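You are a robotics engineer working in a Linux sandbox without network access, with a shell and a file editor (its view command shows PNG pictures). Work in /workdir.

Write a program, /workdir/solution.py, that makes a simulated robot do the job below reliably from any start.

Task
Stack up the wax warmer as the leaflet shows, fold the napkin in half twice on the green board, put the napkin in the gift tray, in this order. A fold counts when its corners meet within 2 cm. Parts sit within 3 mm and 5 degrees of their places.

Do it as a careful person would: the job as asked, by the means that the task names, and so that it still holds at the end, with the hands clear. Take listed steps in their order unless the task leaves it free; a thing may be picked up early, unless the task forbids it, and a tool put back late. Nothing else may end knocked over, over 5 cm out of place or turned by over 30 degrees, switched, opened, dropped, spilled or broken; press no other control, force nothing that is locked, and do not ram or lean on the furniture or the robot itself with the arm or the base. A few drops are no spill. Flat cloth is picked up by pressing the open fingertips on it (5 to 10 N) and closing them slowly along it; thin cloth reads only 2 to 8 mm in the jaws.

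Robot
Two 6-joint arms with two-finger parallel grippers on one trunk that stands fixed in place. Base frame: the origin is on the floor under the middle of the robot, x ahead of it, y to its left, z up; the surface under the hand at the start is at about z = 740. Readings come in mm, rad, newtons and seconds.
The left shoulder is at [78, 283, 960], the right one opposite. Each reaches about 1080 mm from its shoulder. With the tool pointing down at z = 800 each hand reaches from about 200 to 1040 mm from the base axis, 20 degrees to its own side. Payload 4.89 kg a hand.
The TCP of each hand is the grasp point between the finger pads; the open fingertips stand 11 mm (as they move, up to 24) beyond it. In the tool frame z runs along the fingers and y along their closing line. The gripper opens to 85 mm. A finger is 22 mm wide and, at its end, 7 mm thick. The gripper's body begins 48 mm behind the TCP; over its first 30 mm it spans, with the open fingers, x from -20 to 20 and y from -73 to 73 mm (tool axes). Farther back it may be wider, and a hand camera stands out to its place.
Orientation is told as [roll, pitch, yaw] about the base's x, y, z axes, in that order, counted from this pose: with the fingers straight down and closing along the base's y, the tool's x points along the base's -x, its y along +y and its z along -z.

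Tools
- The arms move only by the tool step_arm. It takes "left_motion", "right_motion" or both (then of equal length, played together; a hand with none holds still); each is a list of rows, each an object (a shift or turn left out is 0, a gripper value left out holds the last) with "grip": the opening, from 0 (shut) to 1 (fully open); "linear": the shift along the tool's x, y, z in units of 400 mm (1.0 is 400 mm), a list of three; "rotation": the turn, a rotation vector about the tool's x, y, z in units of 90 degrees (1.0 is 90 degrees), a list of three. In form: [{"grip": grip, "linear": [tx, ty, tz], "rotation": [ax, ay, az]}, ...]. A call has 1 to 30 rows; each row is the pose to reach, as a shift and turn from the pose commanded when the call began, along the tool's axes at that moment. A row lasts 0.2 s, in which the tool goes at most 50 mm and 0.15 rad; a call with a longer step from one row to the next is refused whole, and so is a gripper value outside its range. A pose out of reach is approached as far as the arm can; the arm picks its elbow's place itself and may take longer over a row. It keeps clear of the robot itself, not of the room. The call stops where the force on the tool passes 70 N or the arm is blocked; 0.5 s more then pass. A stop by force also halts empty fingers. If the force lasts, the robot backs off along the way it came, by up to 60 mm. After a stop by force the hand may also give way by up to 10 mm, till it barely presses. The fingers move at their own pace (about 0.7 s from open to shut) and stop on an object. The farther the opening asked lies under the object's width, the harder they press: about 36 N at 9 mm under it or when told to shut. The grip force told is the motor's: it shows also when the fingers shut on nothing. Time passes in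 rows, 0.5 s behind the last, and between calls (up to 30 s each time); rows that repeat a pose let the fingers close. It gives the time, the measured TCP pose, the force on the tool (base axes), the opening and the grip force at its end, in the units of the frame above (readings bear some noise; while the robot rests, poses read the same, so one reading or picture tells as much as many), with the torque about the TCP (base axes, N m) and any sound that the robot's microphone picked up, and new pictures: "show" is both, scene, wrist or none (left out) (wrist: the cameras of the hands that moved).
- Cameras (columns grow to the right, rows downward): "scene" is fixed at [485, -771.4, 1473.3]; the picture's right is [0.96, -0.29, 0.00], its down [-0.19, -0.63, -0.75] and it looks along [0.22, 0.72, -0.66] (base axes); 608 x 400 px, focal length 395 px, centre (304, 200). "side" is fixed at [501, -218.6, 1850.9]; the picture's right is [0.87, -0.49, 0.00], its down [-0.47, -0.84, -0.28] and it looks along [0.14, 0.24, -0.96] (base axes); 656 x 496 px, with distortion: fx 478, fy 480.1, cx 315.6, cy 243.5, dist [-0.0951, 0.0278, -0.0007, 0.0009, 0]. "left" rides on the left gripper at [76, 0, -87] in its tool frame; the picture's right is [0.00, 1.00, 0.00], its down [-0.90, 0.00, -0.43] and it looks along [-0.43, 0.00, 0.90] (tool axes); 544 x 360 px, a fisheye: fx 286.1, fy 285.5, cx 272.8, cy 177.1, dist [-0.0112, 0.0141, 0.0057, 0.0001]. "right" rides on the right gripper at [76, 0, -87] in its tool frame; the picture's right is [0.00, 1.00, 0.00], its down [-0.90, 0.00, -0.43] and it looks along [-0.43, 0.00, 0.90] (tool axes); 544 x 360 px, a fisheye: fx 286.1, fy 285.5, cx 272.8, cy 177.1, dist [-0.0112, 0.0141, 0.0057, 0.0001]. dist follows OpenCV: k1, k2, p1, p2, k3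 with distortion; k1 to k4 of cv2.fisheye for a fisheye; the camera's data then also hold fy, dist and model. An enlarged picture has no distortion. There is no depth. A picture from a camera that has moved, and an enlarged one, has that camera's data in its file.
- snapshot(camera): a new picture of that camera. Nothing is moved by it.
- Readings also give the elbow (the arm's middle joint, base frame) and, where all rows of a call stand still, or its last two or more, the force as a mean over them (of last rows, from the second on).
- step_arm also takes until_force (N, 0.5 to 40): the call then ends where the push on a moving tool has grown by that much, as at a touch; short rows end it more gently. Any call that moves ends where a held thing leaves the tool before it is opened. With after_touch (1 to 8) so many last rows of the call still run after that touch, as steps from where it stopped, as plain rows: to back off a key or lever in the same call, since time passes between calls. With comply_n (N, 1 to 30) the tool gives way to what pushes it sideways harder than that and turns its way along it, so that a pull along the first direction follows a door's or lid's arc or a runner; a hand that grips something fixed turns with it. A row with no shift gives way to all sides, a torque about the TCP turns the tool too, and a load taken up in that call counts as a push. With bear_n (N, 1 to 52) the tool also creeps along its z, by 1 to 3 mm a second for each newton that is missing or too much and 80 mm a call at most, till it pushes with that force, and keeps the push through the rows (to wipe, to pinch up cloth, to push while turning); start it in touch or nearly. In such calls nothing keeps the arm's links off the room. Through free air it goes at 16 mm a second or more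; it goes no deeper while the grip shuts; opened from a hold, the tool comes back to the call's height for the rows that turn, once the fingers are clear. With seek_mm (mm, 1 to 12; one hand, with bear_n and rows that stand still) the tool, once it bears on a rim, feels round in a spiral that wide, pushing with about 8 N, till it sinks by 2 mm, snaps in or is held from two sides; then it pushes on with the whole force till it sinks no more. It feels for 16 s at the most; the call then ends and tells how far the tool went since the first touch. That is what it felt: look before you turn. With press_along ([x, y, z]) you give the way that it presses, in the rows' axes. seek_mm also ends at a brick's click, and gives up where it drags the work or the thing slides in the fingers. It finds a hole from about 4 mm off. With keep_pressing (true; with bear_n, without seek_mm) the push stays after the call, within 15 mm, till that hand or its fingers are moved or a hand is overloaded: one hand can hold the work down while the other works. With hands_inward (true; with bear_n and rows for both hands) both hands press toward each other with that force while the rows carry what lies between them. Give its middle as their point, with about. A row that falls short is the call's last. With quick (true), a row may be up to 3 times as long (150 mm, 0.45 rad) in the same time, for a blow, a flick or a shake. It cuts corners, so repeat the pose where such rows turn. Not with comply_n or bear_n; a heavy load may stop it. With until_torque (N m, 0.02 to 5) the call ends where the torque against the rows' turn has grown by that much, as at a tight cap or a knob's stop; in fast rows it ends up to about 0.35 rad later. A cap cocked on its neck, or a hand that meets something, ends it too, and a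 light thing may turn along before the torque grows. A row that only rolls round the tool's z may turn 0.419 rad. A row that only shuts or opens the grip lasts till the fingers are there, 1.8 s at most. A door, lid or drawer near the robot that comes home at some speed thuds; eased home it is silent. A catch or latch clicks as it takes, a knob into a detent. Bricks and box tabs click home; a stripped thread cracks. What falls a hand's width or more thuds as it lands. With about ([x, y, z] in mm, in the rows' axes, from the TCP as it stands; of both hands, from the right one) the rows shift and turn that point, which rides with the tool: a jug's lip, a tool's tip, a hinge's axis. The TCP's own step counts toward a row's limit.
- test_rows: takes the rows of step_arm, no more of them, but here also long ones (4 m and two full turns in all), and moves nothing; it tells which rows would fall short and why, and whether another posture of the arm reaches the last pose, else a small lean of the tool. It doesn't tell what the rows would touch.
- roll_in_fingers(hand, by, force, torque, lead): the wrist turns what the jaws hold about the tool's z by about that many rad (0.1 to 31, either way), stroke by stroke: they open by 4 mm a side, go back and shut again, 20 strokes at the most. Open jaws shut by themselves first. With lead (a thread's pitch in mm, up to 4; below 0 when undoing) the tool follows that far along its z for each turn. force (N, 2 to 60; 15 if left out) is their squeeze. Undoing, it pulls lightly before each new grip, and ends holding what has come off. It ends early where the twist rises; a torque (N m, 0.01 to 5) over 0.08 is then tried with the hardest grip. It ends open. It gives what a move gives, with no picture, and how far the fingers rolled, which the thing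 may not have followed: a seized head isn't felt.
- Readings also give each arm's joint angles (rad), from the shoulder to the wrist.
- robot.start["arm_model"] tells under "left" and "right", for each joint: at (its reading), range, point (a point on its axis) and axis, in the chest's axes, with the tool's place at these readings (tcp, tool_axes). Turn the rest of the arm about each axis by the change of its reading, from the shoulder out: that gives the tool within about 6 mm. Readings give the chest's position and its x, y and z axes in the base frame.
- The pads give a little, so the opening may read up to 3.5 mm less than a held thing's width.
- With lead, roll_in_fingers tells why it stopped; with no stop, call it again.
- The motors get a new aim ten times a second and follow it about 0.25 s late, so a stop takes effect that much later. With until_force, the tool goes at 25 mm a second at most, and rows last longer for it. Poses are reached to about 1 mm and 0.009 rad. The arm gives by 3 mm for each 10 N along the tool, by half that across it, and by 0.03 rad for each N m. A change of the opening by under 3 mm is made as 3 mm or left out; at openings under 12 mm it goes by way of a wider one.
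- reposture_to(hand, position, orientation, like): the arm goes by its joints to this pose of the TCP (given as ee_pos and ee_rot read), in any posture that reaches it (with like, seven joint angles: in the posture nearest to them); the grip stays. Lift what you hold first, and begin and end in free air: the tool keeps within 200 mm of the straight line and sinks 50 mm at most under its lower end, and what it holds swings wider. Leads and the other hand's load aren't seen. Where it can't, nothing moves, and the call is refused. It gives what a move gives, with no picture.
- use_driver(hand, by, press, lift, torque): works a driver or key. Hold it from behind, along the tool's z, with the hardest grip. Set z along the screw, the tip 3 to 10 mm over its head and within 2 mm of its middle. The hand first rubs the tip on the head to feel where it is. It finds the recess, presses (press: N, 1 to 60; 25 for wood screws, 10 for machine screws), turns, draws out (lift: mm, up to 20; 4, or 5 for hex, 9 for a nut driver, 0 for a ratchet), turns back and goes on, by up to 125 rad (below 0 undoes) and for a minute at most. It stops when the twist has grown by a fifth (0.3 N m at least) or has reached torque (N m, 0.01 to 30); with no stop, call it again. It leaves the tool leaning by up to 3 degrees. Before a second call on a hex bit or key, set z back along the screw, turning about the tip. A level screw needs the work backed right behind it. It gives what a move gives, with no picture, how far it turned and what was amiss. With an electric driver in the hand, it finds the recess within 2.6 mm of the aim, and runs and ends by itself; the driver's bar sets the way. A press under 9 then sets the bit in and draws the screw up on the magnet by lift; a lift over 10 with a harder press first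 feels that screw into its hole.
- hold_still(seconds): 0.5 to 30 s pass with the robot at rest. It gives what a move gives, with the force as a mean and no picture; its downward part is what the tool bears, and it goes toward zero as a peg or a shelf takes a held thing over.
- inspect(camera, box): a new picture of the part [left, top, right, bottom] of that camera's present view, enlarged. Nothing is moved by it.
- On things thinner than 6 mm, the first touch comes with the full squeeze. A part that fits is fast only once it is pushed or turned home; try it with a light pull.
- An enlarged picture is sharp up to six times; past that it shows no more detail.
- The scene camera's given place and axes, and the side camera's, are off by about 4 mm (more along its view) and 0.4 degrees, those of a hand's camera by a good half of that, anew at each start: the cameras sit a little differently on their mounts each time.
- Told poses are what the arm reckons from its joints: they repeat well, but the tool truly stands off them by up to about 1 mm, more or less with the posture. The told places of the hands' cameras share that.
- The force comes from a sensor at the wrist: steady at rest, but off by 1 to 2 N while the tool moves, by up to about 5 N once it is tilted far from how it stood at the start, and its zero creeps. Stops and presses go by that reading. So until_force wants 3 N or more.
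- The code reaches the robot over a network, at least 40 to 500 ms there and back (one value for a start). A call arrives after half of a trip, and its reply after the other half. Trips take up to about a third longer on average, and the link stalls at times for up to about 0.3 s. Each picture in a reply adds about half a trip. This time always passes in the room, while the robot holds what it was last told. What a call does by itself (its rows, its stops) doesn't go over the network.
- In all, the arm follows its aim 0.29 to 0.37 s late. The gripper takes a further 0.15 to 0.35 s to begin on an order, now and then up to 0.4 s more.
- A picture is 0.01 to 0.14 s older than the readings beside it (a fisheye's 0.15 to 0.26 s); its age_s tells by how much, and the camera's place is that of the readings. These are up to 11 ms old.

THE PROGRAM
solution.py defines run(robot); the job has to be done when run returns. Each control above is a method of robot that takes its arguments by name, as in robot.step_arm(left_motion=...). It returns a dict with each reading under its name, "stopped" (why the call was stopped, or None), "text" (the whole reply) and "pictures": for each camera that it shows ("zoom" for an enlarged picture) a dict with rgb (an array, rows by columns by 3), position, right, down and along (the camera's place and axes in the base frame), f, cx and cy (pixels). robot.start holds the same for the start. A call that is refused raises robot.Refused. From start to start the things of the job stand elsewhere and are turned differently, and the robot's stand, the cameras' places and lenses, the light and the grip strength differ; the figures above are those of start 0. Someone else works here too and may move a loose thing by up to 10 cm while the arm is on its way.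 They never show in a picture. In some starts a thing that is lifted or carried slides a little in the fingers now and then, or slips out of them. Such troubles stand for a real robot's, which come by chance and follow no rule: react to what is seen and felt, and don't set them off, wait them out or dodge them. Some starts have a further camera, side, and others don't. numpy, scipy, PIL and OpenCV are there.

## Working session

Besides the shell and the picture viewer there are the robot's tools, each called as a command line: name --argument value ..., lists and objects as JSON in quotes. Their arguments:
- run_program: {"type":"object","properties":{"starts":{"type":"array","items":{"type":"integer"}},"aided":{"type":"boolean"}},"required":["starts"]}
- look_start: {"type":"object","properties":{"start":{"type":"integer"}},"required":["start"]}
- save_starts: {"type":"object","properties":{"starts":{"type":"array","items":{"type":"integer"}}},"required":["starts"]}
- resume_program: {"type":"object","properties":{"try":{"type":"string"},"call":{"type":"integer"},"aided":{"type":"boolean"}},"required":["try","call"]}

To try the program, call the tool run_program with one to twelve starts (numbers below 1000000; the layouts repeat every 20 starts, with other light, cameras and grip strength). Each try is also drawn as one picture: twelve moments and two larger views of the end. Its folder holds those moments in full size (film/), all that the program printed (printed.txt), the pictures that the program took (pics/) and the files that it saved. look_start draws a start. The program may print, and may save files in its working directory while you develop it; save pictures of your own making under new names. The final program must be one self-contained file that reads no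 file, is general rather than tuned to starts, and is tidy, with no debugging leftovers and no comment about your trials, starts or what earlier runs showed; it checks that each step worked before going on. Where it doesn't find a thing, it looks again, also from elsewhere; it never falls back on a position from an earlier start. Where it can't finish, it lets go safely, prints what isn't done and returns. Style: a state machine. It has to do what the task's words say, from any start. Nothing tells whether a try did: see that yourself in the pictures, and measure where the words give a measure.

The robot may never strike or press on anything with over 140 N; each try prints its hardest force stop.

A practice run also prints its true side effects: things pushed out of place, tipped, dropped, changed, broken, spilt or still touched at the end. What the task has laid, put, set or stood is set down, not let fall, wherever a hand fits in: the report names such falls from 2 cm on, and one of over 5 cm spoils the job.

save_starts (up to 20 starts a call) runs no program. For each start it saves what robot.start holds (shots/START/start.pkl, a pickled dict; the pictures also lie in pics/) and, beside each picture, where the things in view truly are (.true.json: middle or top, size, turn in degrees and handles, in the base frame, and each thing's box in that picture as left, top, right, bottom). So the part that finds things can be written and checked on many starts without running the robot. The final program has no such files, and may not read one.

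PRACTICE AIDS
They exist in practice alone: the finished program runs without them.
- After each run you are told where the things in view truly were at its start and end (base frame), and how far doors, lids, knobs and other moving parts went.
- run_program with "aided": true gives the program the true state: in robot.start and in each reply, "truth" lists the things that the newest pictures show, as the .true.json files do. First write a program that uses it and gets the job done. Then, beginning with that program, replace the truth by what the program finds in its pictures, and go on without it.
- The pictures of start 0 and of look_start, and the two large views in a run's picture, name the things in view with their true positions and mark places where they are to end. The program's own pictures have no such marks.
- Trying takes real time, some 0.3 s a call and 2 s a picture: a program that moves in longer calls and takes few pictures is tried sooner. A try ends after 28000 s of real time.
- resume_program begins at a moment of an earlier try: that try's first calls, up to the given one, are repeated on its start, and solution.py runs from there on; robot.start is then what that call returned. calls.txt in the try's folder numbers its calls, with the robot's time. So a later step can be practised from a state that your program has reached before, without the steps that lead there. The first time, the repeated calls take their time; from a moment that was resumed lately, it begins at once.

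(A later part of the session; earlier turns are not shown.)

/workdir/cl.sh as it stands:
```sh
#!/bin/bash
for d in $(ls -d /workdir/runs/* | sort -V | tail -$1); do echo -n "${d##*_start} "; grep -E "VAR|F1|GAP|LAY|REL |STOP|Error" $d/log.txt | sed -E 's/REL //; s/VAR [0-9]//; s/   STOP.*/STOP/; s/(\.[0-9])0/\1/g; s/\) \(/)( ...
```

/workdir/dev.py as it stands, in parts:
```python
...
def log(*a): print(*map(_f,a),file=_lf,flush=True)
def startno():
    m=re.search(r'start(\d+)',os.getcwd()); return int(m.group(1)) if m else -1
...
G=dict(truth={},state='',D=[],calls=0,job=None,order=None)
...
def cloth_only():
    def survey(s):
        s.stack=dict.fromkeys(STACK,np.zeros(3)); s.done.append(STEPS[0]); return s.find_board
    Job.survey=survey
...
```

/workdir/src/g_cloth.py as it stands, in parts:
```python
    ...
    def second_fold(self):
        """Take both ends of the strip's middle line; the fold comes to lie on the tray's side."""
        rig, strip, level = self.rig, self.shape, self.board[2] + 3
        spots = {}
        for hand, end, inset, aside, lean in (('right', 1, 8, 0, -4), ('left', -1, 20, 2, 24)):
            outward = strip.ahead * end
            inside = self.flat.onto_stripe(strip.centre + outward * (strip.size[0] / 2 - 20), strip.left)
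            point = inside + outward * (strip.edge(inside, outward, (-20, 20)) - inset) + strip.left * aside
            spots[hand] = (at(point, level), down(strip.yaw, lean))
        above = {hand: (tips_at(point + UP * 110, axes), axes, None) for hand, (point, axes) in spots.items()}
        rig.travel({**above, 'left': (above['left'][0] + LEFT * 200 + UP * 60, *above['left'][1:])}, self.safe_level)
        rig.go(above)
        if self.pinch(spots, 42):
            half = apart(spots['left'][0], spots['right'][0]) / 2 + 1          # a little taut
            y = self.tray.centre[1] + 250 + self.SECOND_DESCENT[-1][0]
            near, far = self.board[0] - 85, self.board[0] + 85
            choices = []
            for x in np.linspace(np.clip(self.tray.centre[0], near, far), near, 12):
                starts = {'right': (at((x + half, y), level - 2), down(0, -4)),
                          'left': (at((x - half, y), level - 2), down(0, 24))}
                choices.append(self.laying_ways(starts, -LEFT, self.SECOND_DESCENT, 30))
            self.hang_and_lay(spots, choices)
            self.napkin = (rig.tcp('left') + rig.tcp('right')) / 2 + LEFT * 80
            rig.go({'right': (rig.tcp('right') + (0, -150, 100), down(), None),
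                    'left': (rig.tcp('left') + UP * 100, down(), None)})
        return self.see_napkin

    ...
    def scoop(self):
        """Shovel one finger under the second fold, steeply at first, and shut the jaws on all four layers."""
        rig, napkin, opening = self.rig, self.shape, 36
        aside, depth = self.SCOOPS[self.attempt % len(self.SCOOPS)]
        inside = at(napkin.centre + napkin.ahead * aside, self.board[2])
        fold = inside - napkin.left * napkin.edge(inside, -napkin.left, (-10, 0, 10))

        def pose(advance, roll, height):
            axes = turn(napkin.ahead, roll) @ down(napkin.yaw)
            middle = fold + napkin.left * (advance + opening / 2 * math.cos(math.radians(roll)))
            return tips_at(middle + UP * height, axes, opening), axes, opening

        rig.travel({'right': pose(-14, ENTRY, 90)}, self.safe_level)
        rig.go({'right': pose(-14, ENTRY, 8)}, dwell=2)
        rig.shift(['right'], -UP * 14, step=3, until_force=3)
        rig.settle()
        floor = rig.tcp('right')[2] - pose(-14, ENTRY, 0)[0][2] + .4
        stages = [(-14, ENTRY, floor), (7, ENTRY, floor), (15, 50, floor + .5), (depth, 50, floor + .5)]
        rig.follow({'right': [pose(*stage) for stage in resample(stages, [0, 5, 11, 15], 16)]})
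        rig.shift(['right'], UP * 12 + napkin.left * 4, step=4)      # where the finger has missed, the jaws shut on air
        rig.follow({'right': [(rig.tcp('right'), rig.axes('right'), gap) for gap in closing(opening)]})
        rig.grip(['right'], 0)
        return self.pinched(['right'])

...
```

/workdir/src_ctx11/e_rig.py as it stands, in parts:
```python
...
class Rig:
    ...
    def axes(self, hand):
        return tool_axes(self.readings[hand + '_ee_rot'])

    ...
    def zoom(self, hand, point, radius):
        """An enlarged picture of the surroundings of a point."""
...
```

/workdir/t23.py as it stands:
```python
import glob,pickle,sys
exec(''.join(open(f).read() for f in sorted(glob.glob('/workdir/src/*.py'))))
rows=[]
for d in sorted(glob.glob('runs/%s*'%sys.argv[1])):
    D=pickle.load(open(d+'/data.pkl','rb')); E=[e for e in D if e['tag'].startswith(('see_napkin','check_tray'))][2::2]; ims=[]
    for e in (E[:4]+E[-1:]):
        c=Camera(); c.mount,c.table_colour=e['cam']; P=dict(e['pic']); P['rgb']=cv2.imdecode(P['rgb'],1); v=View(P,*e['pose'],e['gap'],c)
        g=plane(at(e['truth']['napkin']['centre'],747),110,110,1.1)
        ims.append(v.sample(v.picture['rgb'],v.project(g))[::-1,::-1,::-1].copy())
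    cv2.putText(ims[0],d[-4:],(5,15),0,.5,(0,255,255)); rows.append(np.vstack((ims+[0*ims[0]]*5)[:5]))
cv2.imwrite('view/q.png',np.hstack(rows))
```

View /workdir/view/a.png

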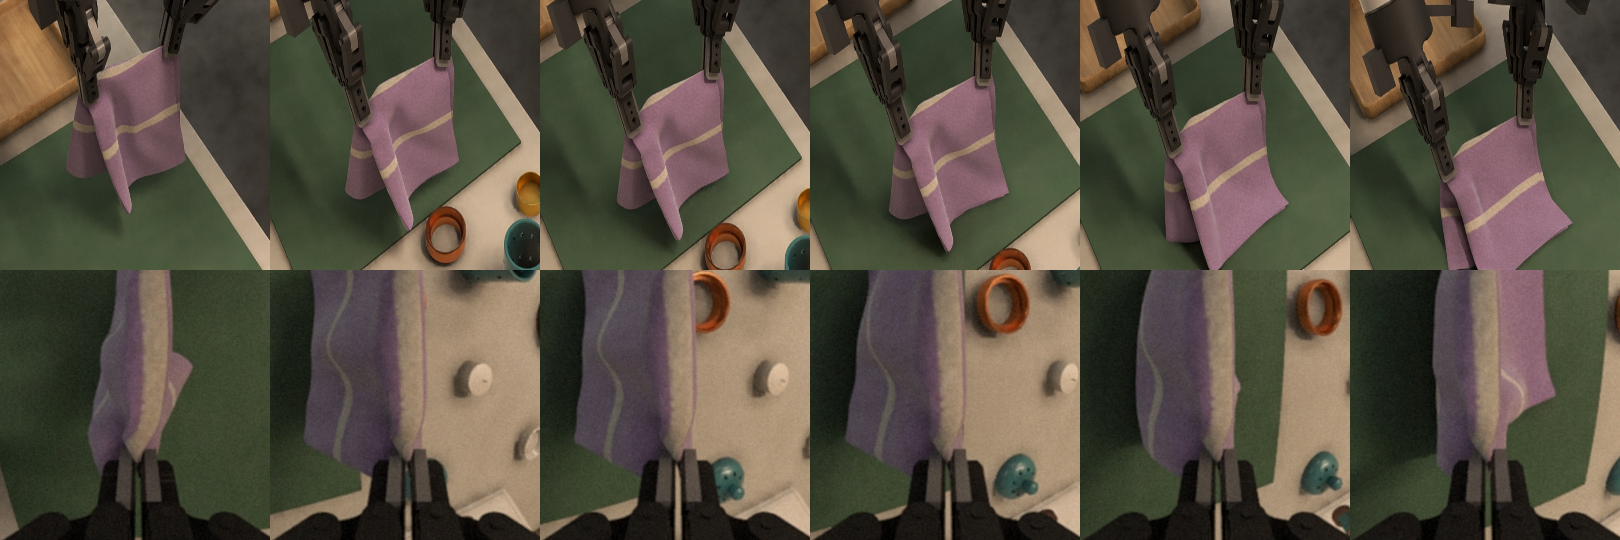

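```bash
cd /workdir; for d in $(ls -d runs/09[2-9]* runs/10[01]*); do echo -n "${d#runs/} "; grep -E "VAR|GAP|REL see" $d/log.txt | head -4 | sed -E "s/REL see //; s/VAR 0//; s/'//g" | tr '\n' '|' | cut -c1-200; echo; done; grep -n "stripe\|mesh\|vert" log.txt | head
```

```text
092_start1147 
093_start1147 GAP 1.60 5.70|(-11,0) (7,-4) (-5,-16) max 18 @-15|(-8,2) (-7,3) (-20,-6) max 21 @-21|GAP 2.10|

094_start1154 GAP 2.00 5.60|(-9,1) (16,-4) (7,-15) max 25 @-6|(-7,-1) (-6,4) (-16,-5) max 17 @-15|GAP 2.30|

095_start1153 GAP 2.10 5.20|(-9,0) (17,-2) (5,-16) max 26 @36|(-8,-1) (1,3) (-14,-7) max 18 @28|GAP 4.40|

096_start1151 GAP 1.70 6.00|(-9,1) (8,-6) (0,-14) max 18 @85|(-5,3) (-3,2) (-13,-4) max 14 @76|GAP 1.90|

097_start1147 
098_start1156 
099_start1147  {FI:8}|GAP 2.90 5.70|(-9,0) (9,-4) (1,-12) max 18 @-15|(-8,1) (4,0) (-5,-7) max 12 @-19|

100_start1147  {XS:0}|GAP 2.10 6.00|(-9,0) (15,-5) (10,-11) max 25 @-15|(-5,-1) (-4,2) (-10,-3) max 10 @-23|

101_start1147  {TE:3}|GAP 5.20 6.50|(-11,-2) (9,-5) (1,-12) max 20 @-16|(-10,-1) (5,-1) (-4,-6) max 15 @-20|
```

```bash
cd /workdir; python3 - <<'E'
p='src/g_cloth.py'; s=open(p).read()
s=s.replace("(('right', 1, 8, 0, -4), ('left', -1, 20, 2, 24))","(('right', 1, 8, FY, -4), ('left', -1, 20, 2, 24))")
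s=s.replace('''        rig, napkin, opening = self.rig, self.shape, 36
''','''        rig, napkin, opening, steep = self.rig, self.shape, 36, 26
''').replace('ENTRY','steep')
open(p,'w').write(s)
E
cat > solution.py <<'E'
import glob,sys
exec(''.join(open(f).read() for f in sorted(glob.glob('/workdir/src/*.py'))))
exec(open('/workdir/dev.py').read())
FY={1140:3,1154:3,1141:3,1147:3,1148:3,1150:6,1152:6,1155:6,1158:6,1159:-3,1143:-3,1145:-3}.get(startno(),0); log('VAR 0',FY)
_dr=Job.draw
def _d(s,ways):
    if G['state'].startswith('second'):
        for h in ways: s.rig.zoom(h,s.rig.tcp(h)+s.rig.axes(h)[:,2]*24,36)
    _dr(s,ways)
Job.draw=_d
Job.MOST_VISITS=8; cloth_only()
E
```

```text
(no output)
```

run_program --starts '[1140,1154,1141,1147,1148,1150,1152,1155,1158,1159,1143,1145]' --aided true

```text
start 1140: the program ran to its end; ended at 411 s after 188 calls; force stops 0; side effects: none; picture: runs/108_start1140/film.png
truly, at the start (base frame, mm): warmer foot middle [702.0, 433.0, 750.0], turned 111.0 degrees; tealight cup middle [564.0, 177.0, 749.0], turned 138.0 degrees; tealight middle [778.0, 253.0, 756.0], turned -109.0 degrees; warmer sleeve middle [638.0, 257.0, 775.0], turned 92.0 degrees; copper collar middle [695.0, 149.0, 749.0], turned 168.0 degrees; melting dish middle [902.0, 403.0, 750.0], turned 56.0 degrees; wax tart middle [555.0, 357.0, 748.0], turned -51.0 degrees; pierced dome middle [906.0, 193.0, 760.0], turned -110.0 degrees; napkin middle [685.0, -92.0, 744.0], its own corners [[536.0, 50.0, 745.0], [542.0, -231.0, 745.0], [826.0, -229.0, 745.0], [819.0, 52.0, 745.0]], 100% lying open; green board top [710.0, -70.0, 744.0], turned -90.0 degrees; gift tray top [711.0, -386.0, 745.0], turned -88.0 degrees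; gift tray middle [711.0, -386.0, 751.0], turned -88.0 degrees; wax tablet middle [705.0, 670.0, 789.0], turned -82.0 degrees; folded class t-shirt middle [752.0, 677.0, 771.0], turned -89.0 degrees; folded class t-shirt middle [744.0, 669.0, 750.0], turned -91.0 degrees
truly, at the end (base frame, mm): warmer foot middle [703.0, 433.0, 750.0], turned 111.0 degrees; tealight cup middle [564.0, 177.0, 749.0], turned 138.0 degrees; tealight middle [778.0, 253.0, 756.0], turned -109.0 degrees; warmer sleeve middle [638.0, 257.0, 775.0], turned 92.0 degrees; copper collar middle [695.0, 149.0, 749.0], turned 168.0 degrees; melting dish middle [902.0, 403.0, 750.0], turned 56.0 degrees; wax tart middle [555.0, 357.0, 748.0], turned -51.0 degrees; pierced dome middle [906.0, 193.0, 760.0], turned -110.0 degrees; napkin middle [716.0, -382.0, 748.0], its own corners [[645.0, -311.0, 748.0], [650.0, -314.0, 746.0], [658.0, -311.0, 747.0], [654.0, -310.0, 747.0]], 28% lying open; green board top [710.0, -70.0, 744.0], turned -90.0 degrees; gift tray top [711.0, -386.0, 745.0], turned -88.0 degrees; gift tray middle [711.0, -386.0, 751.0], turned -88.0 degrees; wax tablet middle [705.0, 670.0, 789.0], turned -82.0 degrees; folded class t-shirt middle [752.0, 677.0, 771.0], turned -89.0 degrees; folded class t-shirt middle [744.0, 669.0, 750.0], turned -91.0 degrees
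Done: stack the wax warmer
Done: fold the napkin twice
Done: put the napkin in the gift tray

start 1154: the program ran to its end; ended at 352 s after 187 calls; force stops 0; side effects: none; picture: runs/108_start1154/film.png
truly, at the start (base frame, mm): warmer foot middle [737.0, 162.0, 750.0], turned 81.0 degrees; tealight cup middle [613.0, 452.0, 749.0], turned 75.0 degrees; tealight middle [766.0, 309.0, 756.0], turned 24.0 degrees; warmer sleeve middle [699.0, 422.0, 775.0], turned 98.0 degrees; copper collar middle [596.0, 174.0, 749.0], turned -145.0 degrees; melting dish middle [835.0, 428.0, 750.0], turned 110.0 degrees; wax tart middle [662.0, 325.0, 748.0], turned -92.0 degrees; pierced dome middle [852.0, 287.0, 760.0], turned -63.0 degrees; napkin middle [694.0, -66.0, 744.0], its own corners [[545.0, 76.0, 745.0], [551.0, -205.0, 745.0], [835.0, -203.0, 745.0], [828.0, 78.0, 745.0]], 100% lying open; green board top [710.0, -70.0, 744.0], turned -90.0 degrees; gift tray top [761.0, -380.0, 745.0], turned -94.0 degrees; gift tray middle [761.0, -380.0, 751.0], turned -94.0 degrees; wax tablet middle [705.0, 670.0, 789.0], turned -82.0 degrees
truly, at the end (base frame, mm): warmer foot middle [737.0, 162.0, 750.0], turned 81.0 degrees; tealight cup middle [613.0, 452.0, 749.0], turned 75.0 degrees; tealight middle [766.0, 309.0, 756.0], turned 24.0 degrees; warmer sleeve middle [699.0, 422.0, 775.0], turned 98.0 degrees; copper collar middle [596.0, 174.0, 749.0], turned -145.0 degrees; melting dish middle [835.0, 428.0, 750.0], turned 110.0 degrees; wax tart middle [662.0, 325.0, 748.0], turned -92.0 degrees; pierced dome middle [852.0, 287.0, 760.0], turned -63.0 degrees; napkin middle [765.0, -382.0, 748.0], its own corners [[702.0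, -304.0, 749.0], [704.0, -309.0, 746.0], [714.0, -305.0, 747.0], [711.0, -305.0, 748.0]], 28% lying open; green board top [710.0, -70.0, 744.0], turned -90.0 degrees; gift tray top [761.0, -380.0, 745.0], turned -94.0 degrees; wax tablet middle [705.0, 670.0, 789.0], turned -82.0 degrees; gift tray middle [761.0, -380.0, 751.0], turned -94.0 degrees; folded class t-shirt middle [752.0, 677.0, 771.0], turned -89.0 degrees; folded class t-shirt middle [744.0, 669.0, 750.0], turned -91.0 degrees
Done: stack the wax warmer
Done: fold the napkin twice
Done: put the napkin in the gift tray

start 1141: the program ran to its end; ended at 340 s after 187 calls; force stops 0; side effects: none; picture: runs/108_start1141/film.png
truly, at the start (base frame, mm): warmer foot middle [736.0, 329.0, 750.0], turned 72.0 degrees; tealight cup middle [767.0, 620.0, 749.0], turned 41.0 degrees; tealight middle [591.0, 537.0, 756.0], turned -24.0 degrees; warmer sleeve middle [611.0, 356.0, 775.0], turned 21.0 degrees; copper collar middle [894.0, 340.0, 749.0], turned 63.0 degrees; melting dish middle [899.0, 557.0, 750.0], turned 68.0 degrees; wax tart middle [640.0, 441.0, 748.0], turned -170.0 degrees; pierced dome middle [812.0, 477.0, 760.0], turned 91.0 degrees; napkin middle [730.0, 75.0, 744.0], its own corners [[581.0, 217.0, 745.0], [587.0, -64.0, 745.0], [871.0, -62.0, 745.0], [864.0, 219.0, 745.0]], 100% lying open; green board top [710.0, 80.0, 744.0], turned -90.0 degrees; gift tray top [674.0, -235.0, 745.0], turned -93.0 degrees; gift tray middle [674.0, -235.0, 751.0], turned -93.0 degrees; wax tablet middle [705.0, 820.0, 789.0], turned -82.0 degrees
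truly, at the end (base frame, mm): warmer foot middle [736.0, 328.0, 750.0], turned 72.0 degrees; tealight cup middle [767.0, 620.0, 749.0], turned 41.0 degrees; tealight middle [591.0, 537.0, 756.0], turned -24.0 degrees; warmer sleeve middle [611.0, 356.0, 775.0], turned 21.0 degrees; copper collar middle [894.0, 340.0, 749.0], turned 63.0 degrees; melting dish middle [899.0, 557.0, 750.0], turned 68.0 degrees; wax tart middle [640.0, 441.0, 748.0], turned -170.0 degrees; pierced dome middle [812.0, 477.0, 760.0], turned 91.0 degrees; napkin middle [682.0, -234.0, 748.0], its own corners [[618.0, -156.0, 748.0], [621.0, -162.0, 746.0], [631.0, -158.0, 747.0], [626.0, -157.0, 748.0]], 28% lying open; green board top [710.0, 80.0, 744.0], turned -90.0 degrees; gift tray top [674.0, -235.0, 745.0], turned -93.0 degrees; gift tray middle [674.0, -235.0, 751.0], turned -93.0 degrees
Done: stack the wax warmer
Done: fold the napkin twice
Done: put the napkin in the gift tray

start 1147: the program ran to its end; ended at 347 s after 186 calls; force stops 0; side effects: none; picture: runs/108_start1147/film.png
truly, at the start (base frame, mm): warmer foot middle [636.0, 286.0, 750.0], turned -152.0 degrees; tealight cup middle [746.0, 153.0, 749.0], turned -97.0 degrees; tealight middle [785.0, 236.0, 756.0], turned 50.0 degrees; warmer sleeve middle [760.0, 330.0, 775.0], turned -53.0 degrees; copper collar middle [746.0, 481.0, 749.0], turned 53.0 degrees; melting dish middle [876.0, 267.0, 750.0], turned 101.0 degrees; wax tart middle [632.0, 447.0, 748.0], turned -145.0 degrees; pierced dome middle [875.0, 364.0, 760.0], turned 10.0 degrees; napkin middle [780.0, -79.0, 744.0], its own corners [[626.0, 58.0, 745.0], [642.0, -222.0, 745.0], [925.0, -212.0, 745.0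], [909.0, 69.0, 745.0]], 100% lying open; green board top [760.0, -70.0, 744.0], turned -90.0 degrees; gift tray top [787.0, -393.0, 745.0], turned -84.0 degrees; gift tray middle [787.0, -393.0, 751.0], turned -84.0 degrees
truly, at the end (base frame, mm): warmer foot middle [637.0, 286.0, 750.0], turned -152.0 degrees; tealight cup middle [746.0, 153.0, 749.0], turned -97.0 degrees; tealight middle [785.0, 236.0, 756.0], turned 50.0 degrees; warmer sleeve middle [760.0, 330.0, 775.0], turned -53.0 degrees; copper collar middle [746.0, 481.0, 749.0], turned 53.0 degrees; melting dish middle [876.0, 267.0, 750.0], turned 101.0 degrees; wax tart middle [632.0, 447.0, 748.0], turned -145.0 degrees; pierced dome middle [875.0, 364.0, 760.0], turned 10.0 degrees; napkin middle [798.0, -394.0, 749.0], its own corners [[742.0, -320.0, 748.0], [718.0, -334.0, 746.0], [741.0, -314.0, 746.0], [747.0, -322.0, 748.0]], 29% lying open; green board top [760.0, -70.0, 744.0], turned -90.0 degrees; gift tray top [787.0, -393.0, 745.0], turned -84.0 degrees; gift tray middle [787.0, -393.0, 751.0], turned -84.0 degrees; wax tablet middle [755.0, 670.0, 789.0], turned -82.0 degrees
Done: stack the wax warmer
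Done: fold the napkin twice
Done: put the napkin in the gift tray

start 1148: the program ran to its end; ended at 338 s after 187 calls; force stops 0; side effects: none; picture: runs/108_start1148/film.png
truly, at the start (base frame, mm): warmer foot middle [685.0, 350.0, 750.0], turned -18.0 degrees; tealight cup middle [679.0, 475.0, 749.0], turned -101.0 degrees; tealight middle [918.0, 487.0, 756.0], turned -168.0 degrees; warmer sleeve middle [579.0, 553.0, 775.0], turned -18.0 degrees; copper collar middle [809.0, 358.0, 749.0], turned -105.0 degrees; melting dish middle [906.0, 330.0, 750.0], turned -62.0 degrees; wax tart middle [562.0, 473.0, 748.0], turned -94.0 degrees; pierced dome middle [768.0, 543.0, 760.0], turned 84.0 degrees; napkin middle [699.0, 84.0, 744.0], its own corners [[570.0, 244.0, 745.0], [539.0, -35.0, 745.0], [820.0, -71.0, 745.0], [851.0, 209.0, 745.0]], 100% lying open; green board top [710.0, 80.0, 744.0], turned -90.0 degrees; gift tray top [734.0, -233.0, 745.0], turned -85.0 degrees; gift tray middle [734.0, -233.0, 751.0], turned -85.0 degrees
truly, at the end (base frame, mm): warmer foot middle [685.0, 350.0, 750.0], turned -18.0 degrees; tealight cup middle [679.0, 475.0, 749.0], turned -101.0 degrees; tealight middle [918.0, 487.0, 756.0], turned -168.0 degrees; warmer sleeve middle [579.0, 553.0, 775.0], turned -18.0 degrees; copper collar middle [809.0, 358.0, 749.0], turned -105.0 degrees; melting dish middle [906.0, 330.0, 750.0], turned -62.0 degrees; wax tart middle [562.0, 473.0, 748.0], turned -94.0 degrees; pierced dome middle [768.0, 543.0, 760.0], turned 84.0 degrees; napkin middle [737.0, -233.0, 748.0], its own corners [[661.0, -167.0, 749.0], [665.0, -170.0, 746.0], [674.0, -166.0, 747.0], [670.0, -166.0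, 748.0]], 28% lying open; green board top [710.0, 80.0, 744.0], turned -90.0 degrees; gift tray top [734.0, -233.0, 745.0], turned -85.0 degrees; gift tray middle [734.0, -233.0, 751.0], turned -85.0 degrees
Done: stack the wax warmer
Done: fold the napkin twice
Done: put the napkin in the gift tray

start 1150: the program ran to its end; ended at 422 s after 242 calls; force stops 0; side effects: none; picture: runs/108_start1150/film.png
truly, at the start (base frame, mm): warmer foot middle [633.0, 242.0, 750.0], turned 112.0 degrees; tealight cup middle [524.0, 439.0, 749.0], turned -129.0 degrees; tealight middle [470.0, 275.0, 756.0], turned 38.0 degrees; warmer sleeve middle [775.0, 291.0, 775.0], turned -74.0 degrees; copper collar middle [683.0, 357.0, 749.0], turned -85.0 degrees; melting dish middle [802.0, 190.0, 750.0], turned 80.0 degrees; wax tart middle [647.0, 528.0, 748.0], turned 32.0 degrees; pierced dome middle [782.0, 395.0, 760.0], turned -149.0 degrees; napkin middle [598.0, -9.0, 744.0], its own corners [[453.0, 138.0, 745.0], [451.0, -144.0, 745.0], [735.0, -151.0, 745.0], [736.0, 131.0, 745.0]], 100% lying open; green board top [610.0, -20.0, 744.0], turned -90.0 degrees; gift tray top [586.0, -322.0, 745.0], turned -87.0 degrees; wax tablet middle [605.0, 720.0, 789.0], turned -82.0 degrees; gift tray middle [586.0, -322.0, 751.0], turned -87.0 degrees; folded class t-shirt middle [652.0, 727.0, 771.0], turned -89.0 degrees; folded class t-shirt middle [644.0, 719.0, 750.0], turned -91.0 degrees
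truly, at the end (base frame, mm): warmer foot middle [703.0, 233.0, 750.0], turned 111.0 degrees; tealight cup middle [524.0, 439.0, 749.0], turned -129.0 degrees; tealight middle [470.0, 275.0, 756.0], turned 38.0 degrees; warmer sleeve middle [775.0, 291.0, 775.0], turned -74.0 degrees; copper collar middle [683.0, 357.0, 749.0], turned -85.0 degrees; melting dish middle [802.0, 190.0, 750.0], turned 80.0 degrees; wax tart middle [647.0, 528.0, 748.0], turned 32.0 degrees; pierced dome middle [782.0, 395.0, 760.0], turned -149.0 degrees; napkin middle [599.0, -329.0, 749.0], its own corners [[547.0, -255.0, 747.0], [538.0, -245.0, 746.0], [565.0, -235.0, 746.0], [569.0, -248.0, 748.0]], 30% lying open; green board top [610.0, -20.0, 744.0], turned -90.0 degrees; gift tray top [586.0, -322.0, 745.0], turned -87.0 degrees; gift tray middle [586.0, -322.0, 751.0], turned -87.0 degrees; wax tablet middle [605.0, 720.0, 789.0], turned -82.0 degrees; folded class t-shirt middle [652.0, 727.0, 771.0], turned -89.0 degrees; folded class t-shirt middle [644.0, 719.0, 750.0], turned -91.0 degrees
Done: stack the wax warmer
Done: fold the napkin twice
Done: put the napkin in the gift tray

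start 1152: the program ran to its end; ended at 342 s after 186 calls; force stops 0; side effects: none; picture: runs/108_start1152/film.png
truly, at the start (base frame, mm): warmer foot middle [752.0, 316.0, 750.0], turned -11.0 degrees; tealight cup middle [577.0, 472.0, 749.0], turned -13.0 degrees; tealight middle [592.0, 550.0, 756.0], turned -22.0 degrees; warmer sleeve middle [672.0, 428.0, 775.0], turned -22.0 degrees; copper collar middle [880.0, 330.0, 749.0], turned 47.0 degrees; melting dish middle [677.0, 591.0, 750.0], turned -117.0 degrees; wax tart middle [750.0, 412.0, 748.0], turned -24.0 degrees; pierced dome middle [873.0, 442.0, 760.0], turned 123.0 degrees; napkin middle [704.0, 66.0, 744.0], its own corners [[553.0, 207.0, 745.0], [563.0, -75.0, 745.0], [846.0, -69.0, 745.0], [836.0, 212.0, 745.0]], 100% lying open; green board top [710.0, 80.0, 744.0], turned -90.0 degrees; gift tray top [772.0, -232.0, 745.0], turned -85.0 degrees; gift tray middle [772.0, -232.0, 751.0], turned -85.0 degrees
truly, at the end (base frame, mm): warmer foot middle [753.0, 316.0, 750.0], turned -11.0 degrees; tealight cup middle [577.0, 472.0, 749.0], turned -13.0 degrees; tealight middle [592.0, 550.0, 756.0], turned -22.0 degrees; warmer sleeve middle [672.0, 428.0, 775.0], turned -22.0 degrees; copper collar middle [880.0, 330.0, 749.0], turned 47.0 degrees; melting dish middle [677.0, 591.0, 750.0], turned -117.0 degrees; wax tart middle [750.0, 412.0, 748.0], turned -24.0 degrees; pierced dome middle [873.0, 442.0, 760.0], turned 123.0 degrees; napkin middle [779.0, -228.0, 748.0], its own corners [[708.0, -158.0, 748.0], [703.0, -167.0, 746.0], [723.0, -157.0, 746.0], [717.0, -157.0, 747.0]], 28% lying open; green board top [710.0, 80.0, 744.0], turned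 -90.0 degrees; gift tray top [772.0, -232.0, 745.0], turned -85.0 degrees; gift tray middle [772.0, -232.0, 751.0], turned -85.0 degrees
Done: stack the wax warmer
Done: fold the napkin twice
Done: put the napkin in the gift tray

start 1155: the program ran to its end; ended at 347 s after 190 calls; force stops 0; side effects: none; picture: runs/108_start1155/film.png
truly, at the start (base frame, mm): warmer foot middle [762.0, 337.0, 750.0], turned -64.0 degrees; tealight cup middle [757.0, 457.0, 749.0], turned 173.0 degrees; tealight middle [641.0, 515.0, 756.0], turned 71.0 degrees; warmer sleeve middle [583.0, 337.0, 775.0], turned -1.0 degrees; copper collar middle [877.0, 292.0, 749.0], turned 94.0 degrees; melting dish middle [615.0, 250.0, 750.0], turned -174.0 degrees; wax tart middle [644.0, 441.0, 748.0], turned -14.0 degrees; pierced dome middle [841.0, 555.0, 760.0], turned -71.0 degrees; napkin middle [764.0, 6.0, 744.0], its own corners [[629.0, 162.0, 745.0], [608.0, -119.0, 745.0], [891.0, -144.0, 745.0], [911.0, 136.0, 745.0]], 100% lying open; green board top [760.0, 30.0, 744.0], turned -90.0 degrees; gift tray top [770.0, -272.0, 745.0], turned -87.0 degrees; gift tray middle [770.0, -272.0, 751.0], turned -87.0 degrees
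truly, at the end (base frame, mm): warmer foot middle [762.0, 337.0, 750.0], turned -64.0 degrees; tealight cup middle [757.0, 457.0, 749.0], turned 173.0 degrees; tealight middle [641.0, 515.0, 756.0], turned 71.0 degrees; warmer sleeve middle [583.0, 337.0, 775.0], turned -1.0 degrees; copper collar middle [877.0, 292.0, 749.0], turned 94.0 degrees; melting dish middle [615.0, 250.0, 750.0], turned -174.0 degrees; wax tart middle [644.0, 441.0, 748.0], turned -14.0 degrees; pierced dome middle [841.0, 555.0, 760.0], turned -71.0 degrees; napkin middle [774.0, -278.0, 749.0], its own corners [[719.0, -205.0, 749.0], [704.0, -214.0, 746.0], [708.0, -199.0, 746.0], [725.0, -203.0, 748.0]], 29% lying open; green board top [760.0, 30.0, 744.0], turned -90.0 degrees; gift tray top [770.0, -272.0, 745.0], turned -87.0 degrees; gift tray middle [770.0, -272.0, 751.0], turned -87.0 degrees
Done: stack the wax warmer
Done: fold the napkin twice
Done: put the napkin in the gift tray

start 1158: the program ran to its end; ended at 345 s after 189 calls; force stops 0; side effects: none; picture: runs/108_start1158/film.png
truly, at the start (base frame, mm): warmer foot middle [787.0, 152.0, 750.0], turned -175.0 degrees; tealight cup middle [673.0, 221.0, 749.0], turned -147.0 degrees; tealight middle [641.0, 112.0, 756.0], turned -147.0 degrees; warmer sleeve middle [771.0, 295.0, 775.0], turned -40.0 degrees; copper collar middle [903.0, 151.0, 749.0], turned 38.0 degrees; melting dish middle [876.0, 260.0, 750.0], turned -8.0 degrees; wax tart middle [644.0, 378.0, 748.0], turned 50.0 degrees; pierced dome middle [782.0, 400.0, 760.0], turned -101.0 degrees; napkin middle [784.0, -141.0, 744.0], its own corners [[636.0, 3.0, 745.0], [640.0, -279.0, 745.0], [923.0, -280.0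, 745.0], [920.0, 1.0, 745.0]], 100% lying open; green board top [760.0, -120.0, 744.0], turned -90.0 degrees; gift tray top [781.0, -430.0, 745.0], turned -95.0 degrees; gift tray middle [781.0, -430.0, 751.0], turned -95.0 degrees
truly, at the end (base frame, mm): warmer foot middle [787.0, 152.0, 750.0], turned -175.0 degrees; tealight cup middle [673.0, 221.0, 749.0], turned -147.0 degrees; tealight middle [641.0, 112.0, 756.0], turned -147.0 degrees; warmer sleeve middle [771.0, 295.0, 775.0], turned -40.0 degrees; copper collar middle [903.0, 151.0, 749.0], turned 38.0 degrees; melting dish middle [876.0, 260.0, 750.0], turned -8.0 degrees; wax tart middle [644.0, 378.0, 748.0], turned 50.0 degrees; pierced dome middle [782.0, 400.0, 760.0], turned -101.0 degrees; napkin middle [781.0, -436.0, 749.0], its own corners [[743.0, -355.0, 748.0], [715.0, -360.0, 746.0], [740.0, -346.0, 746.0], [745.0, -354.0, 748.0]], 29% lying open; green board top [760.0, -120.0, 744.0], turned -90.0 degrees; gift tray top [781.0, -430.0, 745.0], turned -95.0 degrees; wax tablet middle [755.0, 620.0, 789.0], turned -82.0 degrees; gift tray middle [781.0, -430.0, 751.0], turned -95.0 degrees; folded class t-shirt middle [802.0, 627.0, 771.0], turned -89.0 degrees; folded class t-shirt middle [794.0, 619.0, 750.0], turned -91.0 degrees
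Done: stack the wax warmer
Done: fold the napkin twice
Done: put the napkin in the gift tray

start 1159: the program ran to its end; ended at 354 s after 187 calls; force stops 0; side effects: none; picture: runs/108_start1159/film.png
truly, at the start (base frame, mm): warmer foot middle [678.0, 244.0, 750.0], turned -83.0 degrees; tealight cup middle [758.0, 384.0, 749.0], turned -64.0 degrees; tealight middle [642.0, 420.0, 756.0], turned -164.0 degrees; warmer sleeve middle [525.0, 310.0, 775.0], turned -77.0 degrees; copper collar middle [652.0, 350.0, 749.0], turned -84.0 degrees; melting dish middle [550.0, 488.0, 750.0], turned -172.0 degrees; wax tart middle [482.0, 412.0, 748.0], turned 119.0 degrees; pierced dome middle [738.0, 520.0, 760.0], turned 144.0 degrees; napkin middle [655.0, -36.0, 744.0], its own corners [[492.0, 90.0, 745.0], [527.0, -189.0, 745.0], [809.0, -158.0, 745.0], [774.0, 121.0, 745.0]], 100% lying open; green board top [660.0, -20.0, 744.0], turned -90.0 degrees; gift tray top [655.0, -344.0, 745.0], turned -95.0 degrees; gift tray middle [655.0, -344.0, 751.0], turned -95.0 degrees; warmer leaflet middle [947.0, 275.0, 873.0], turned -83.0 degrees
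truly, at the end (base frame, mm): warmer foot middle [678.0, 244.0, 750.0], turned -83.0 degrees; tealight cup middle [758.0, 384.0, 749.0], turned -64.0 degrees; tealight middle [642.0, 420.0, 756.0], turned -164.0 degrees; warmer sleeve middle [525.0, 310.0, 775.0], turned -77.0 degrees; copper collar middle [652.0, 350.0, 749.0], turned -84.0 degrees; melting dish middle [550.0, 488.0, 750.0], turned -172.0 degrees; wax tart middle [482.0, 412.0, 748.0], turned 119.0 degrees; pierced dome middle [738.0, 520.0, 760.0], turned 144.0 degrees; napkin middle [667.0, -341.0, 748.0], its own corners [[608.0, -260.0, 748.0], [598.0, -273.0, 746.0], [621.0, -262.0, 746.0], [617.0, -261.0, 747.0]], 28% lying open; green board top [660.0, -20.0, 744.0], turned -90.0 degrees; gift tray top [655.0, -344.0, 745.0], turned -95.0 degrees; gift tray middle [655.0, -344.0, 751.0], turned -95.0 degrees; wax tablet middle [655.0, 720.0, 789.0], turned -82.0 degrees; folded class t-shirt middle [702.0, 727.0, 771.0], turned -89.0 degrees; folded class t-shirt middle [694.0, 719.0, 750.0], turned -91.0 degrees
Done: stack the wax warmer
Done: fold the napkin twice
Done: put the napkin in the gift tray

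start 1143: the program ran to its end; ended at 348 s after 188 calls; force stops 0; side effects: none; picture: runs/108_start1143/film.png
truly, at the start (base frame, mm): warmer foot middle [571.0, 376.0, 750.0], turned 90.0 degrees; tealight cup middle [702.0, 510.0, 749.0], turned -157.0 degrees; tealight middle [561.0, 591.0, 756.0], turned 104.0 degrees; warmer sleeve middle [860.0, 506.0, 775.0], turned -115.0 degrees; copper collar middle [678.0, 359.0, 749.0], turned -174.0 degrees; melting dish middle [797.0, 358.0, 750.0], turned -168.0 degrees; wax tart middle [631.0, 508.0, 748.0], turned -3.0 degrees; pierced dome middle [765.0, 609.0, 760.0], turned 167.0 degrees; napkin middle [693.0, 104.0, 744.0], its own corners [[541.0, 243.0, 745.0], [553.0, -38.0, 745.0], [837.0, -30.0, 745.0], [824.0, 251.0, 745.0]], 100% lying open; green board top [710.0, 80.0, 744.0], turned -90.0 degrees; gift tray top [722.0, -231.0, 745.0], turned -90.0 degrees; wax tablet middle [705.0, 820.0, 789.0], turned -82.0 degrees; gift tray middle [722.0, -231.0, 751.0], turned -90.0 degrees; folded class t-shirt middle [752.0, 827.0, 771.0], turned -89.0 degrees
truly, at the end (base frame, mm): warmer foot middle [571.0, 376.0, 750.0], turned 90.0 degrees; tealight cup middle [702.0, 510.0, 749.0], turned -157.0 degrees; tealight middle [561.0, 591.0, 756.0], turned 104.0 degrees; warmer sleeve middle [860.0, 506.0, 775.0], turned -115.0 degrees; copper collar middle [678.0, 359.0, 749.0], turned -174.0 degrees; melting dish middle [797.0, 358.0, 750.0], turned -168.0 degrees; wax tart middle [631.0, 508.0, 748.0], turned -3.0 degrees; pierced dome middle [765.0, 609.0, 760.0], turned 167.0 degrees; napkin middle [732.0, -229.0, 750.0], its own corners [[666.0, -163.0,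 748.0], [678.0, -157.0, 746.0], [671.0, -145.0, 746.0], [681.0, -153.0, 748.0]], 28% lying open; green board top [710.0, 80.0, 744.0], turned -90.0 degrees; gift tray top [722.0, -231.0, 745.0], turned -90.0 degrees; gift tray middle [722.0, -231.0, 751.0], turned -90.0 degrees
Done: stack the wax warmer
Done: fold the napkin twice
Done: put the napkin in the gift tray

start 1145: the program ran to its end; ended at 349 s after 189 calls; force stops 0; side effects: none; picture: runs/108_start1145/film.png
truly, at the start (base frame, mm): warmer foot middle [593.0, 191.0, 750.0], turned -23.0 degrees; tealight cup middle [488.0, 136.0, 749.0], turned 76.0 degrees; tealight middle [547.0, 314.0, 756.0], turned 45.0 degrees; warmer sleeve middle [652.0, 431.0, 775.0], turned 28.0 degrees; copper collar middle [773.0, 224.0, 749.0], turned -44.0 degrees; melting dish middle [819.0, 115.0, 750.0], turned -3.0 degrees; wax tart middle [730.0, 115.0, 748.0], turned -89.0 degrees; pierced dome middle [810.0, 401.0, 760.0], turned -162.0 degrees; napkin middle [630.0, -131.0, 744.0], its own corners [[488.0, 18.0, 745.0], [481.0, -263.0, 745.0], [764.0, -275.0, 745.0], [771.0, 6.0, 745.0]], 100% lying open; green board top [660.0, -120.0, 744.0], turned -90.0 degrees; gift tray top [609.0, -428.0, 745.0], turned -96.0 degrees; gift tray middle [609.0, -428.0, 751.0], turned -96.0 degrees; warmer leaflet middle [1022.0, 144.0, 873.0], turned -93.0 degrees; wax tablet middle [655.0, 620.0, 789.0], turned -82.0 degrees; folded class t-shirt middle [702.0, 627.0, 771.0], turned -89.0 degrees; folded class t-shirt middle [694.0, 619.0, 750.0], turned -91.0 degrees
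truly, at the end (base frame, mm): warmer foot middle [593.0, 191.0, 750.0], turned -23.0 degrees; tealight cup middle [488.0, 136.0, 749.0], turned 76.0 degrees; tealight middle [547.0, 314.0, 756.0], turned 45.0 degrees; warmer sleeve middle [652.0, 431.0, 775.0], turned 28.0 degrees; copper collar middle [773.0, 224.0, 749.0], turned -44.0 degrees; melting dish middle [819.0, 115.0, 750.0], turned -3.0 degrees; wax tart middle [730.0, 115.0, 748.0], turned -89.0 degrees; pierced dome middle [810.0, 401.0, 760.0], turned -162.0 degrees; napkin middle [616.0, -428.0, 748.0], its own corners [[556.0, -346.0, 746.0], [569.0, -355.0, 746.0], [577.0, -345.0, 746.0], [566.0, -343.0, 746.0]], 29% lying open; green board top [660.0, -120.0, 744.0], turned -90.0 degrees; gift tray top [609.0, -428.0, 745.0], turned -96.0 degrees; gift tray middle [609.0, -428.0, 751.0], turned -96.0 degrees; wax tablet middle [655.0, 620.0, 789.0], turned -82.0 degrees; folded class t-shirt middle [702.0, 627.0, 771.0], turned -89.0 degrees; folded class t-shirt middle [694.0, 619.0, 750.0], turned -91.0 degrees
Done: stack the wax warmer
Done: fold the napkin twice
Done: put the napkin in the gift tray
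```

```bash
cd /workdir; bash cl.sh 12 300; python3 - <<'E'
import cv2,glob,numpy as np
cols=[]
for d in sorted(glob.glob('runs/108_*')):
    Z=[cv2.resize(cv2.imread(f),(250,250)) for f in sorted(glob.glob(d+'/pics/*zoom.png'))[-2:]]
    cv2.putText(Z[0],d[-4:],(5,15),0,.55,(0,255,255)); cols.append(np.vstack(Z))
cv2.imwrite('view/a.png',np.vstack([np.hstack(cols[:6]),np.hstack(cols[6:])]))
E
```

```text
1140  3|g1.9 1.9|F1 (-5,1)(-1,3)|g4.1 4.8|(-11,-1)(8,-2)(-3,-11)=19|(-10,-1)(4,0)(-7,-8)=14|g2.4|x (-10,2)(4,0)(-7,-8)=14|T(-9,-1)(4,-1)(-4,-4)=13|T(-9,-1)(4,-1)(-4,-4)=13|
1141  3|g2.1 2.1|F1 (-3,4)(-5,5)|g4.8 4.8|(-12,-5)(7,-3)(-5,-15)=19|(-10,-2)(5,0)(-7,-10)=16|g2.1|x (-9,-1)(5,-1)(-6,-11)=15|T(-8,1)(5,-1)(-5,-5)=13|T(-8,1)(5,-1)(-5,-5)=13|
1143  -3|g2.0 2.0|F1 (-5,3)(1,2)|g2.3 2.7|(-11,-3)(13,-5)(31,-22)=46|(-10,-1)(-1,2)(9,-11)=21|g1.6|x (-10,-1)(-1,1)(9,-11)=21|T(-15,-10)(-10,8)(-3,-4)=19|T(-15,-10)(-10,8)(-3,-4)=19|
1145  -3|g2.0 2.0|F1 (-6,3)(-1,3)|g2.3 4.0|(-8,3)(23,-6)(17,-19)=33|(-8,2)(14,-3)(5,-14)=23|g1.6|x (-8,1)(14,-3)(6,-15)=22|T(-10,-3)(11,-2)(3,-12)=21|T(-10,-3)(11,-2)(3,-12)=21|
1147  3|g6.0 2.1|F1 (-6,2)(-1,3)|g1.6 6.5|(-6,1)(14,-2)(0,-15)=20|(-5,3)(-1,4)(-22,-8)=24|g2.1|x (-6,3)(-1,4)(-23,-11)=27|T(-5,2)(-6,8)(-29,-12)=31|T(-5,2)(-6,8)(-29,-12)=31|
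1148  3|g1.9 1.9|F1 (-5,2)(-1,3)|g2.4 5.1|(-9,0)(10,-2)(-2,-12)=19|(-7,0)(6,0)(-6,-9)=15|g2.4|x (-8,0)(5,0)(-6,-10)=15|T(-9,-1)(4,0)(-5,-4)=13|T(-9,-1)(4,0)(-5,-4)=13|
1150  6|g1.9 1.9|F1 (-6,3)(-1,2)|g1.5 4.8|(-7,1)(18,-2)(1,-14)=25|(-8,0)(-3,6)(-24,-6)=25|g1.5|x (-9,1)(-3,6)(-23,-6)=24|T(-22,-7)(-4,13)(-31,3)=31|T(-22,-7)(-4,13)(-31,3)=31|
1152  6|g2.0 2.0|F1 (-5,2)(-1,3)|g4.0 6.0|(-9,0)(9,-2)(-4,-13)=18|(-10,0)(6,0)(-10,-10)=19|g2.5|x (-11,1)(5,-1)(-10,-11)=18|T(-9,-1)(6,0)(-14,-10)=22|T(-9,-1)(6,0)(-14,-10)=22|
1154  3|g2.0 2.0|F1 (-6,2)(1,2)|g5.2 5.2|(-10,-1)(7,-3)(-6,-13)=17|(-9,0)(4,0)(-9,-8)=15|g2.3|x (-10,1)(3,-1)(-9,-8)=14|T(-9,1)(3,0)(-7,-4)=12|T(-9,1)(3,0)(-7,-4)=12|
1155  6|g1.9 1.9|F1 (-7,2)(0,2)|g6.5 2.9|(-10,1)(-9,0)(-13,-12)=18|(-7,1)(-13,3)(-18,-9)=20|g1.9|x (-8,0)(-13,2)(-17,-10)=20|T(-6,-2)(-17,4)(-21,-11)=24|T(-6,-2)(-17,4)(-21,-11)=24|
1158  6|g2.0 2.0|F1 (-5,3)(-3,3)|g5.2 5.6|(-4,1)(18,-4)(5,-15)=23|(-3,0)(-2,4)(-21,-8)=22|g9.6|x (-5,1)(-2,3)(-20,-9)=22|T(-2,-1)(-5,8)(-30,-6)=31|T(-2,-1)(-5,8)(-30,-6)=31|
1159  -3|g2.0 2.0|F1 (-4,3)(-1,4)|g4.1 5.1|(-11,-2)(7,-3)(-6,-15)=18|(-10,0)(4,0)(-15,-13)=23|g2.0|x (-11,0)(4,-1)(-15,-14)=23|T(-9,1)(4,-1)(-19,-12)=25|T(-9,1)(4,-1)(-19,-12)=25|
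```

View /workdir/view/a.png

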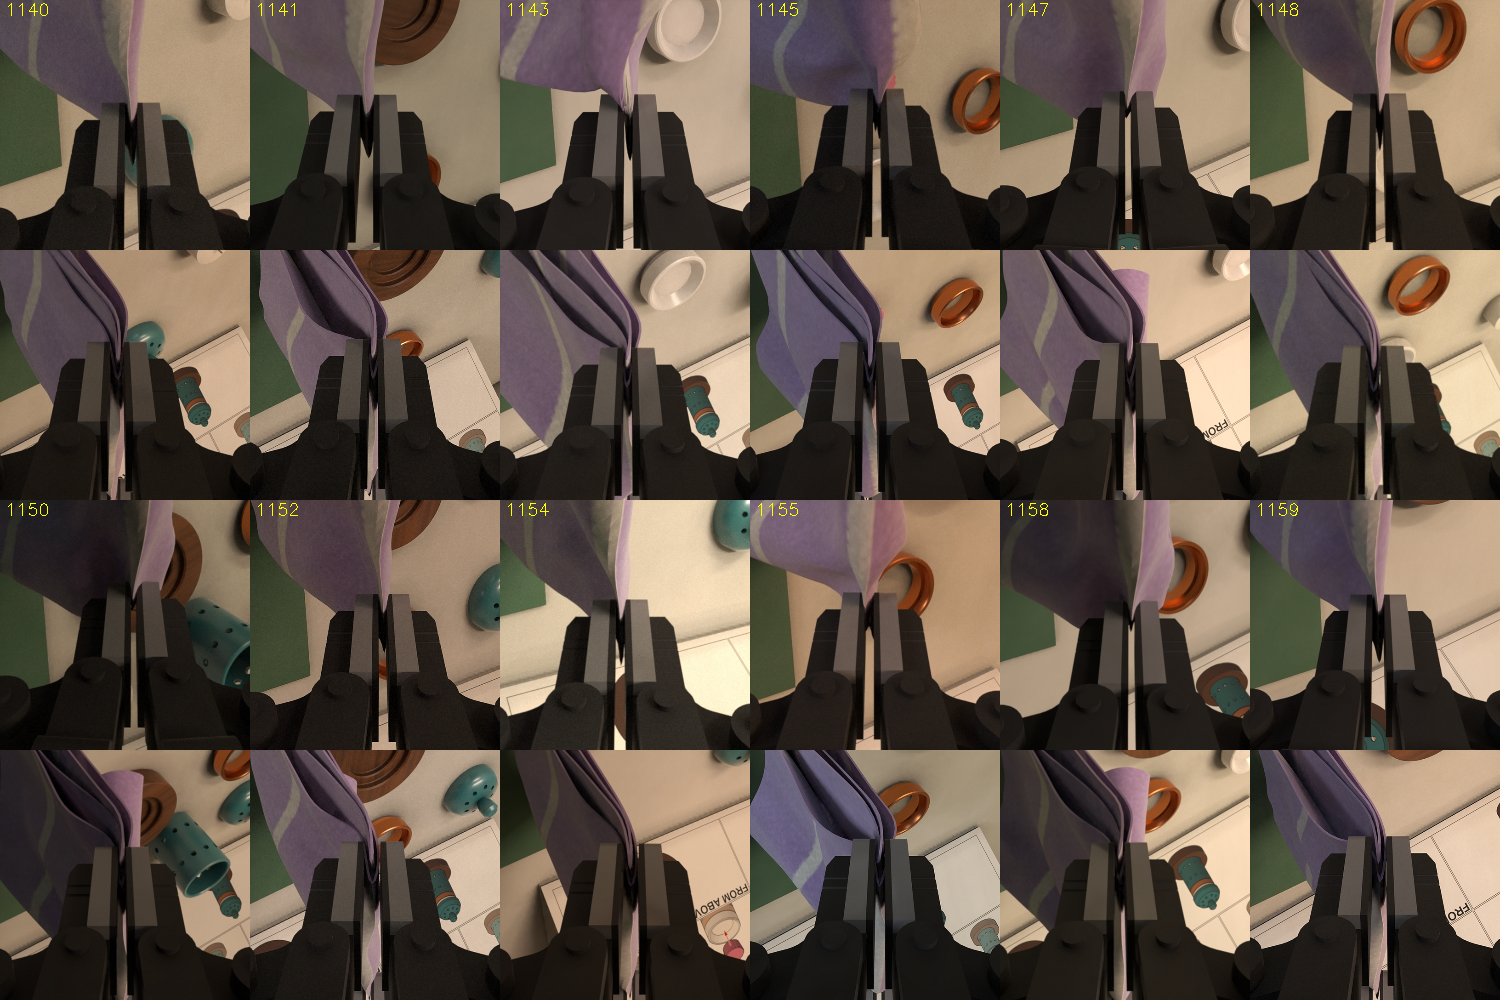

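```bash
cd /workdir; for d in $(ls -d runs/09[2-8]*); do echo "${d#runs/}"; grep -E "LAY" $d/log.txt | cut -c5-110 | head -14; done; python3 t23.py 108; python3 - <<'E'
import cv2
im=cv2.imread('/workdir/view/q.png'); cv2.imwrite('/workdir/view/q.png',cv2.resize(im[201:603],None,fx=.8,fy=.8,interpolation=cv2.INTER_AREA))
E
```

```text
092_start1147
start (-8,0)(2,-5)(-9,-16)=18 @-15
feel (639, np.float64(0.3), -0.1) (759, np.float64(0.1), -0.3) (829, np.float64(0.1), -0.2)
e(-0.5,-0.2,1.6) F2.7 (-5,4)(0,-6)(-12,-17)=22 @-11
e(-0.2,0.0,-0.1) F0.4 (-4,0)(-7,-2)(-20,-14)=24 @-16
e(-0.2,0.7,0.4) F2.9 (-4,0)(-10,0)(-24,-10)=26 @-24
093_start1147
094_start1154
095_start1153
096_start1151
097_start1147
start (-8,0)(2,-5)(-9,-16)=18 @-15
098_start1156
start (-9,0)(9,-2)(0,-12)=18 @150
```

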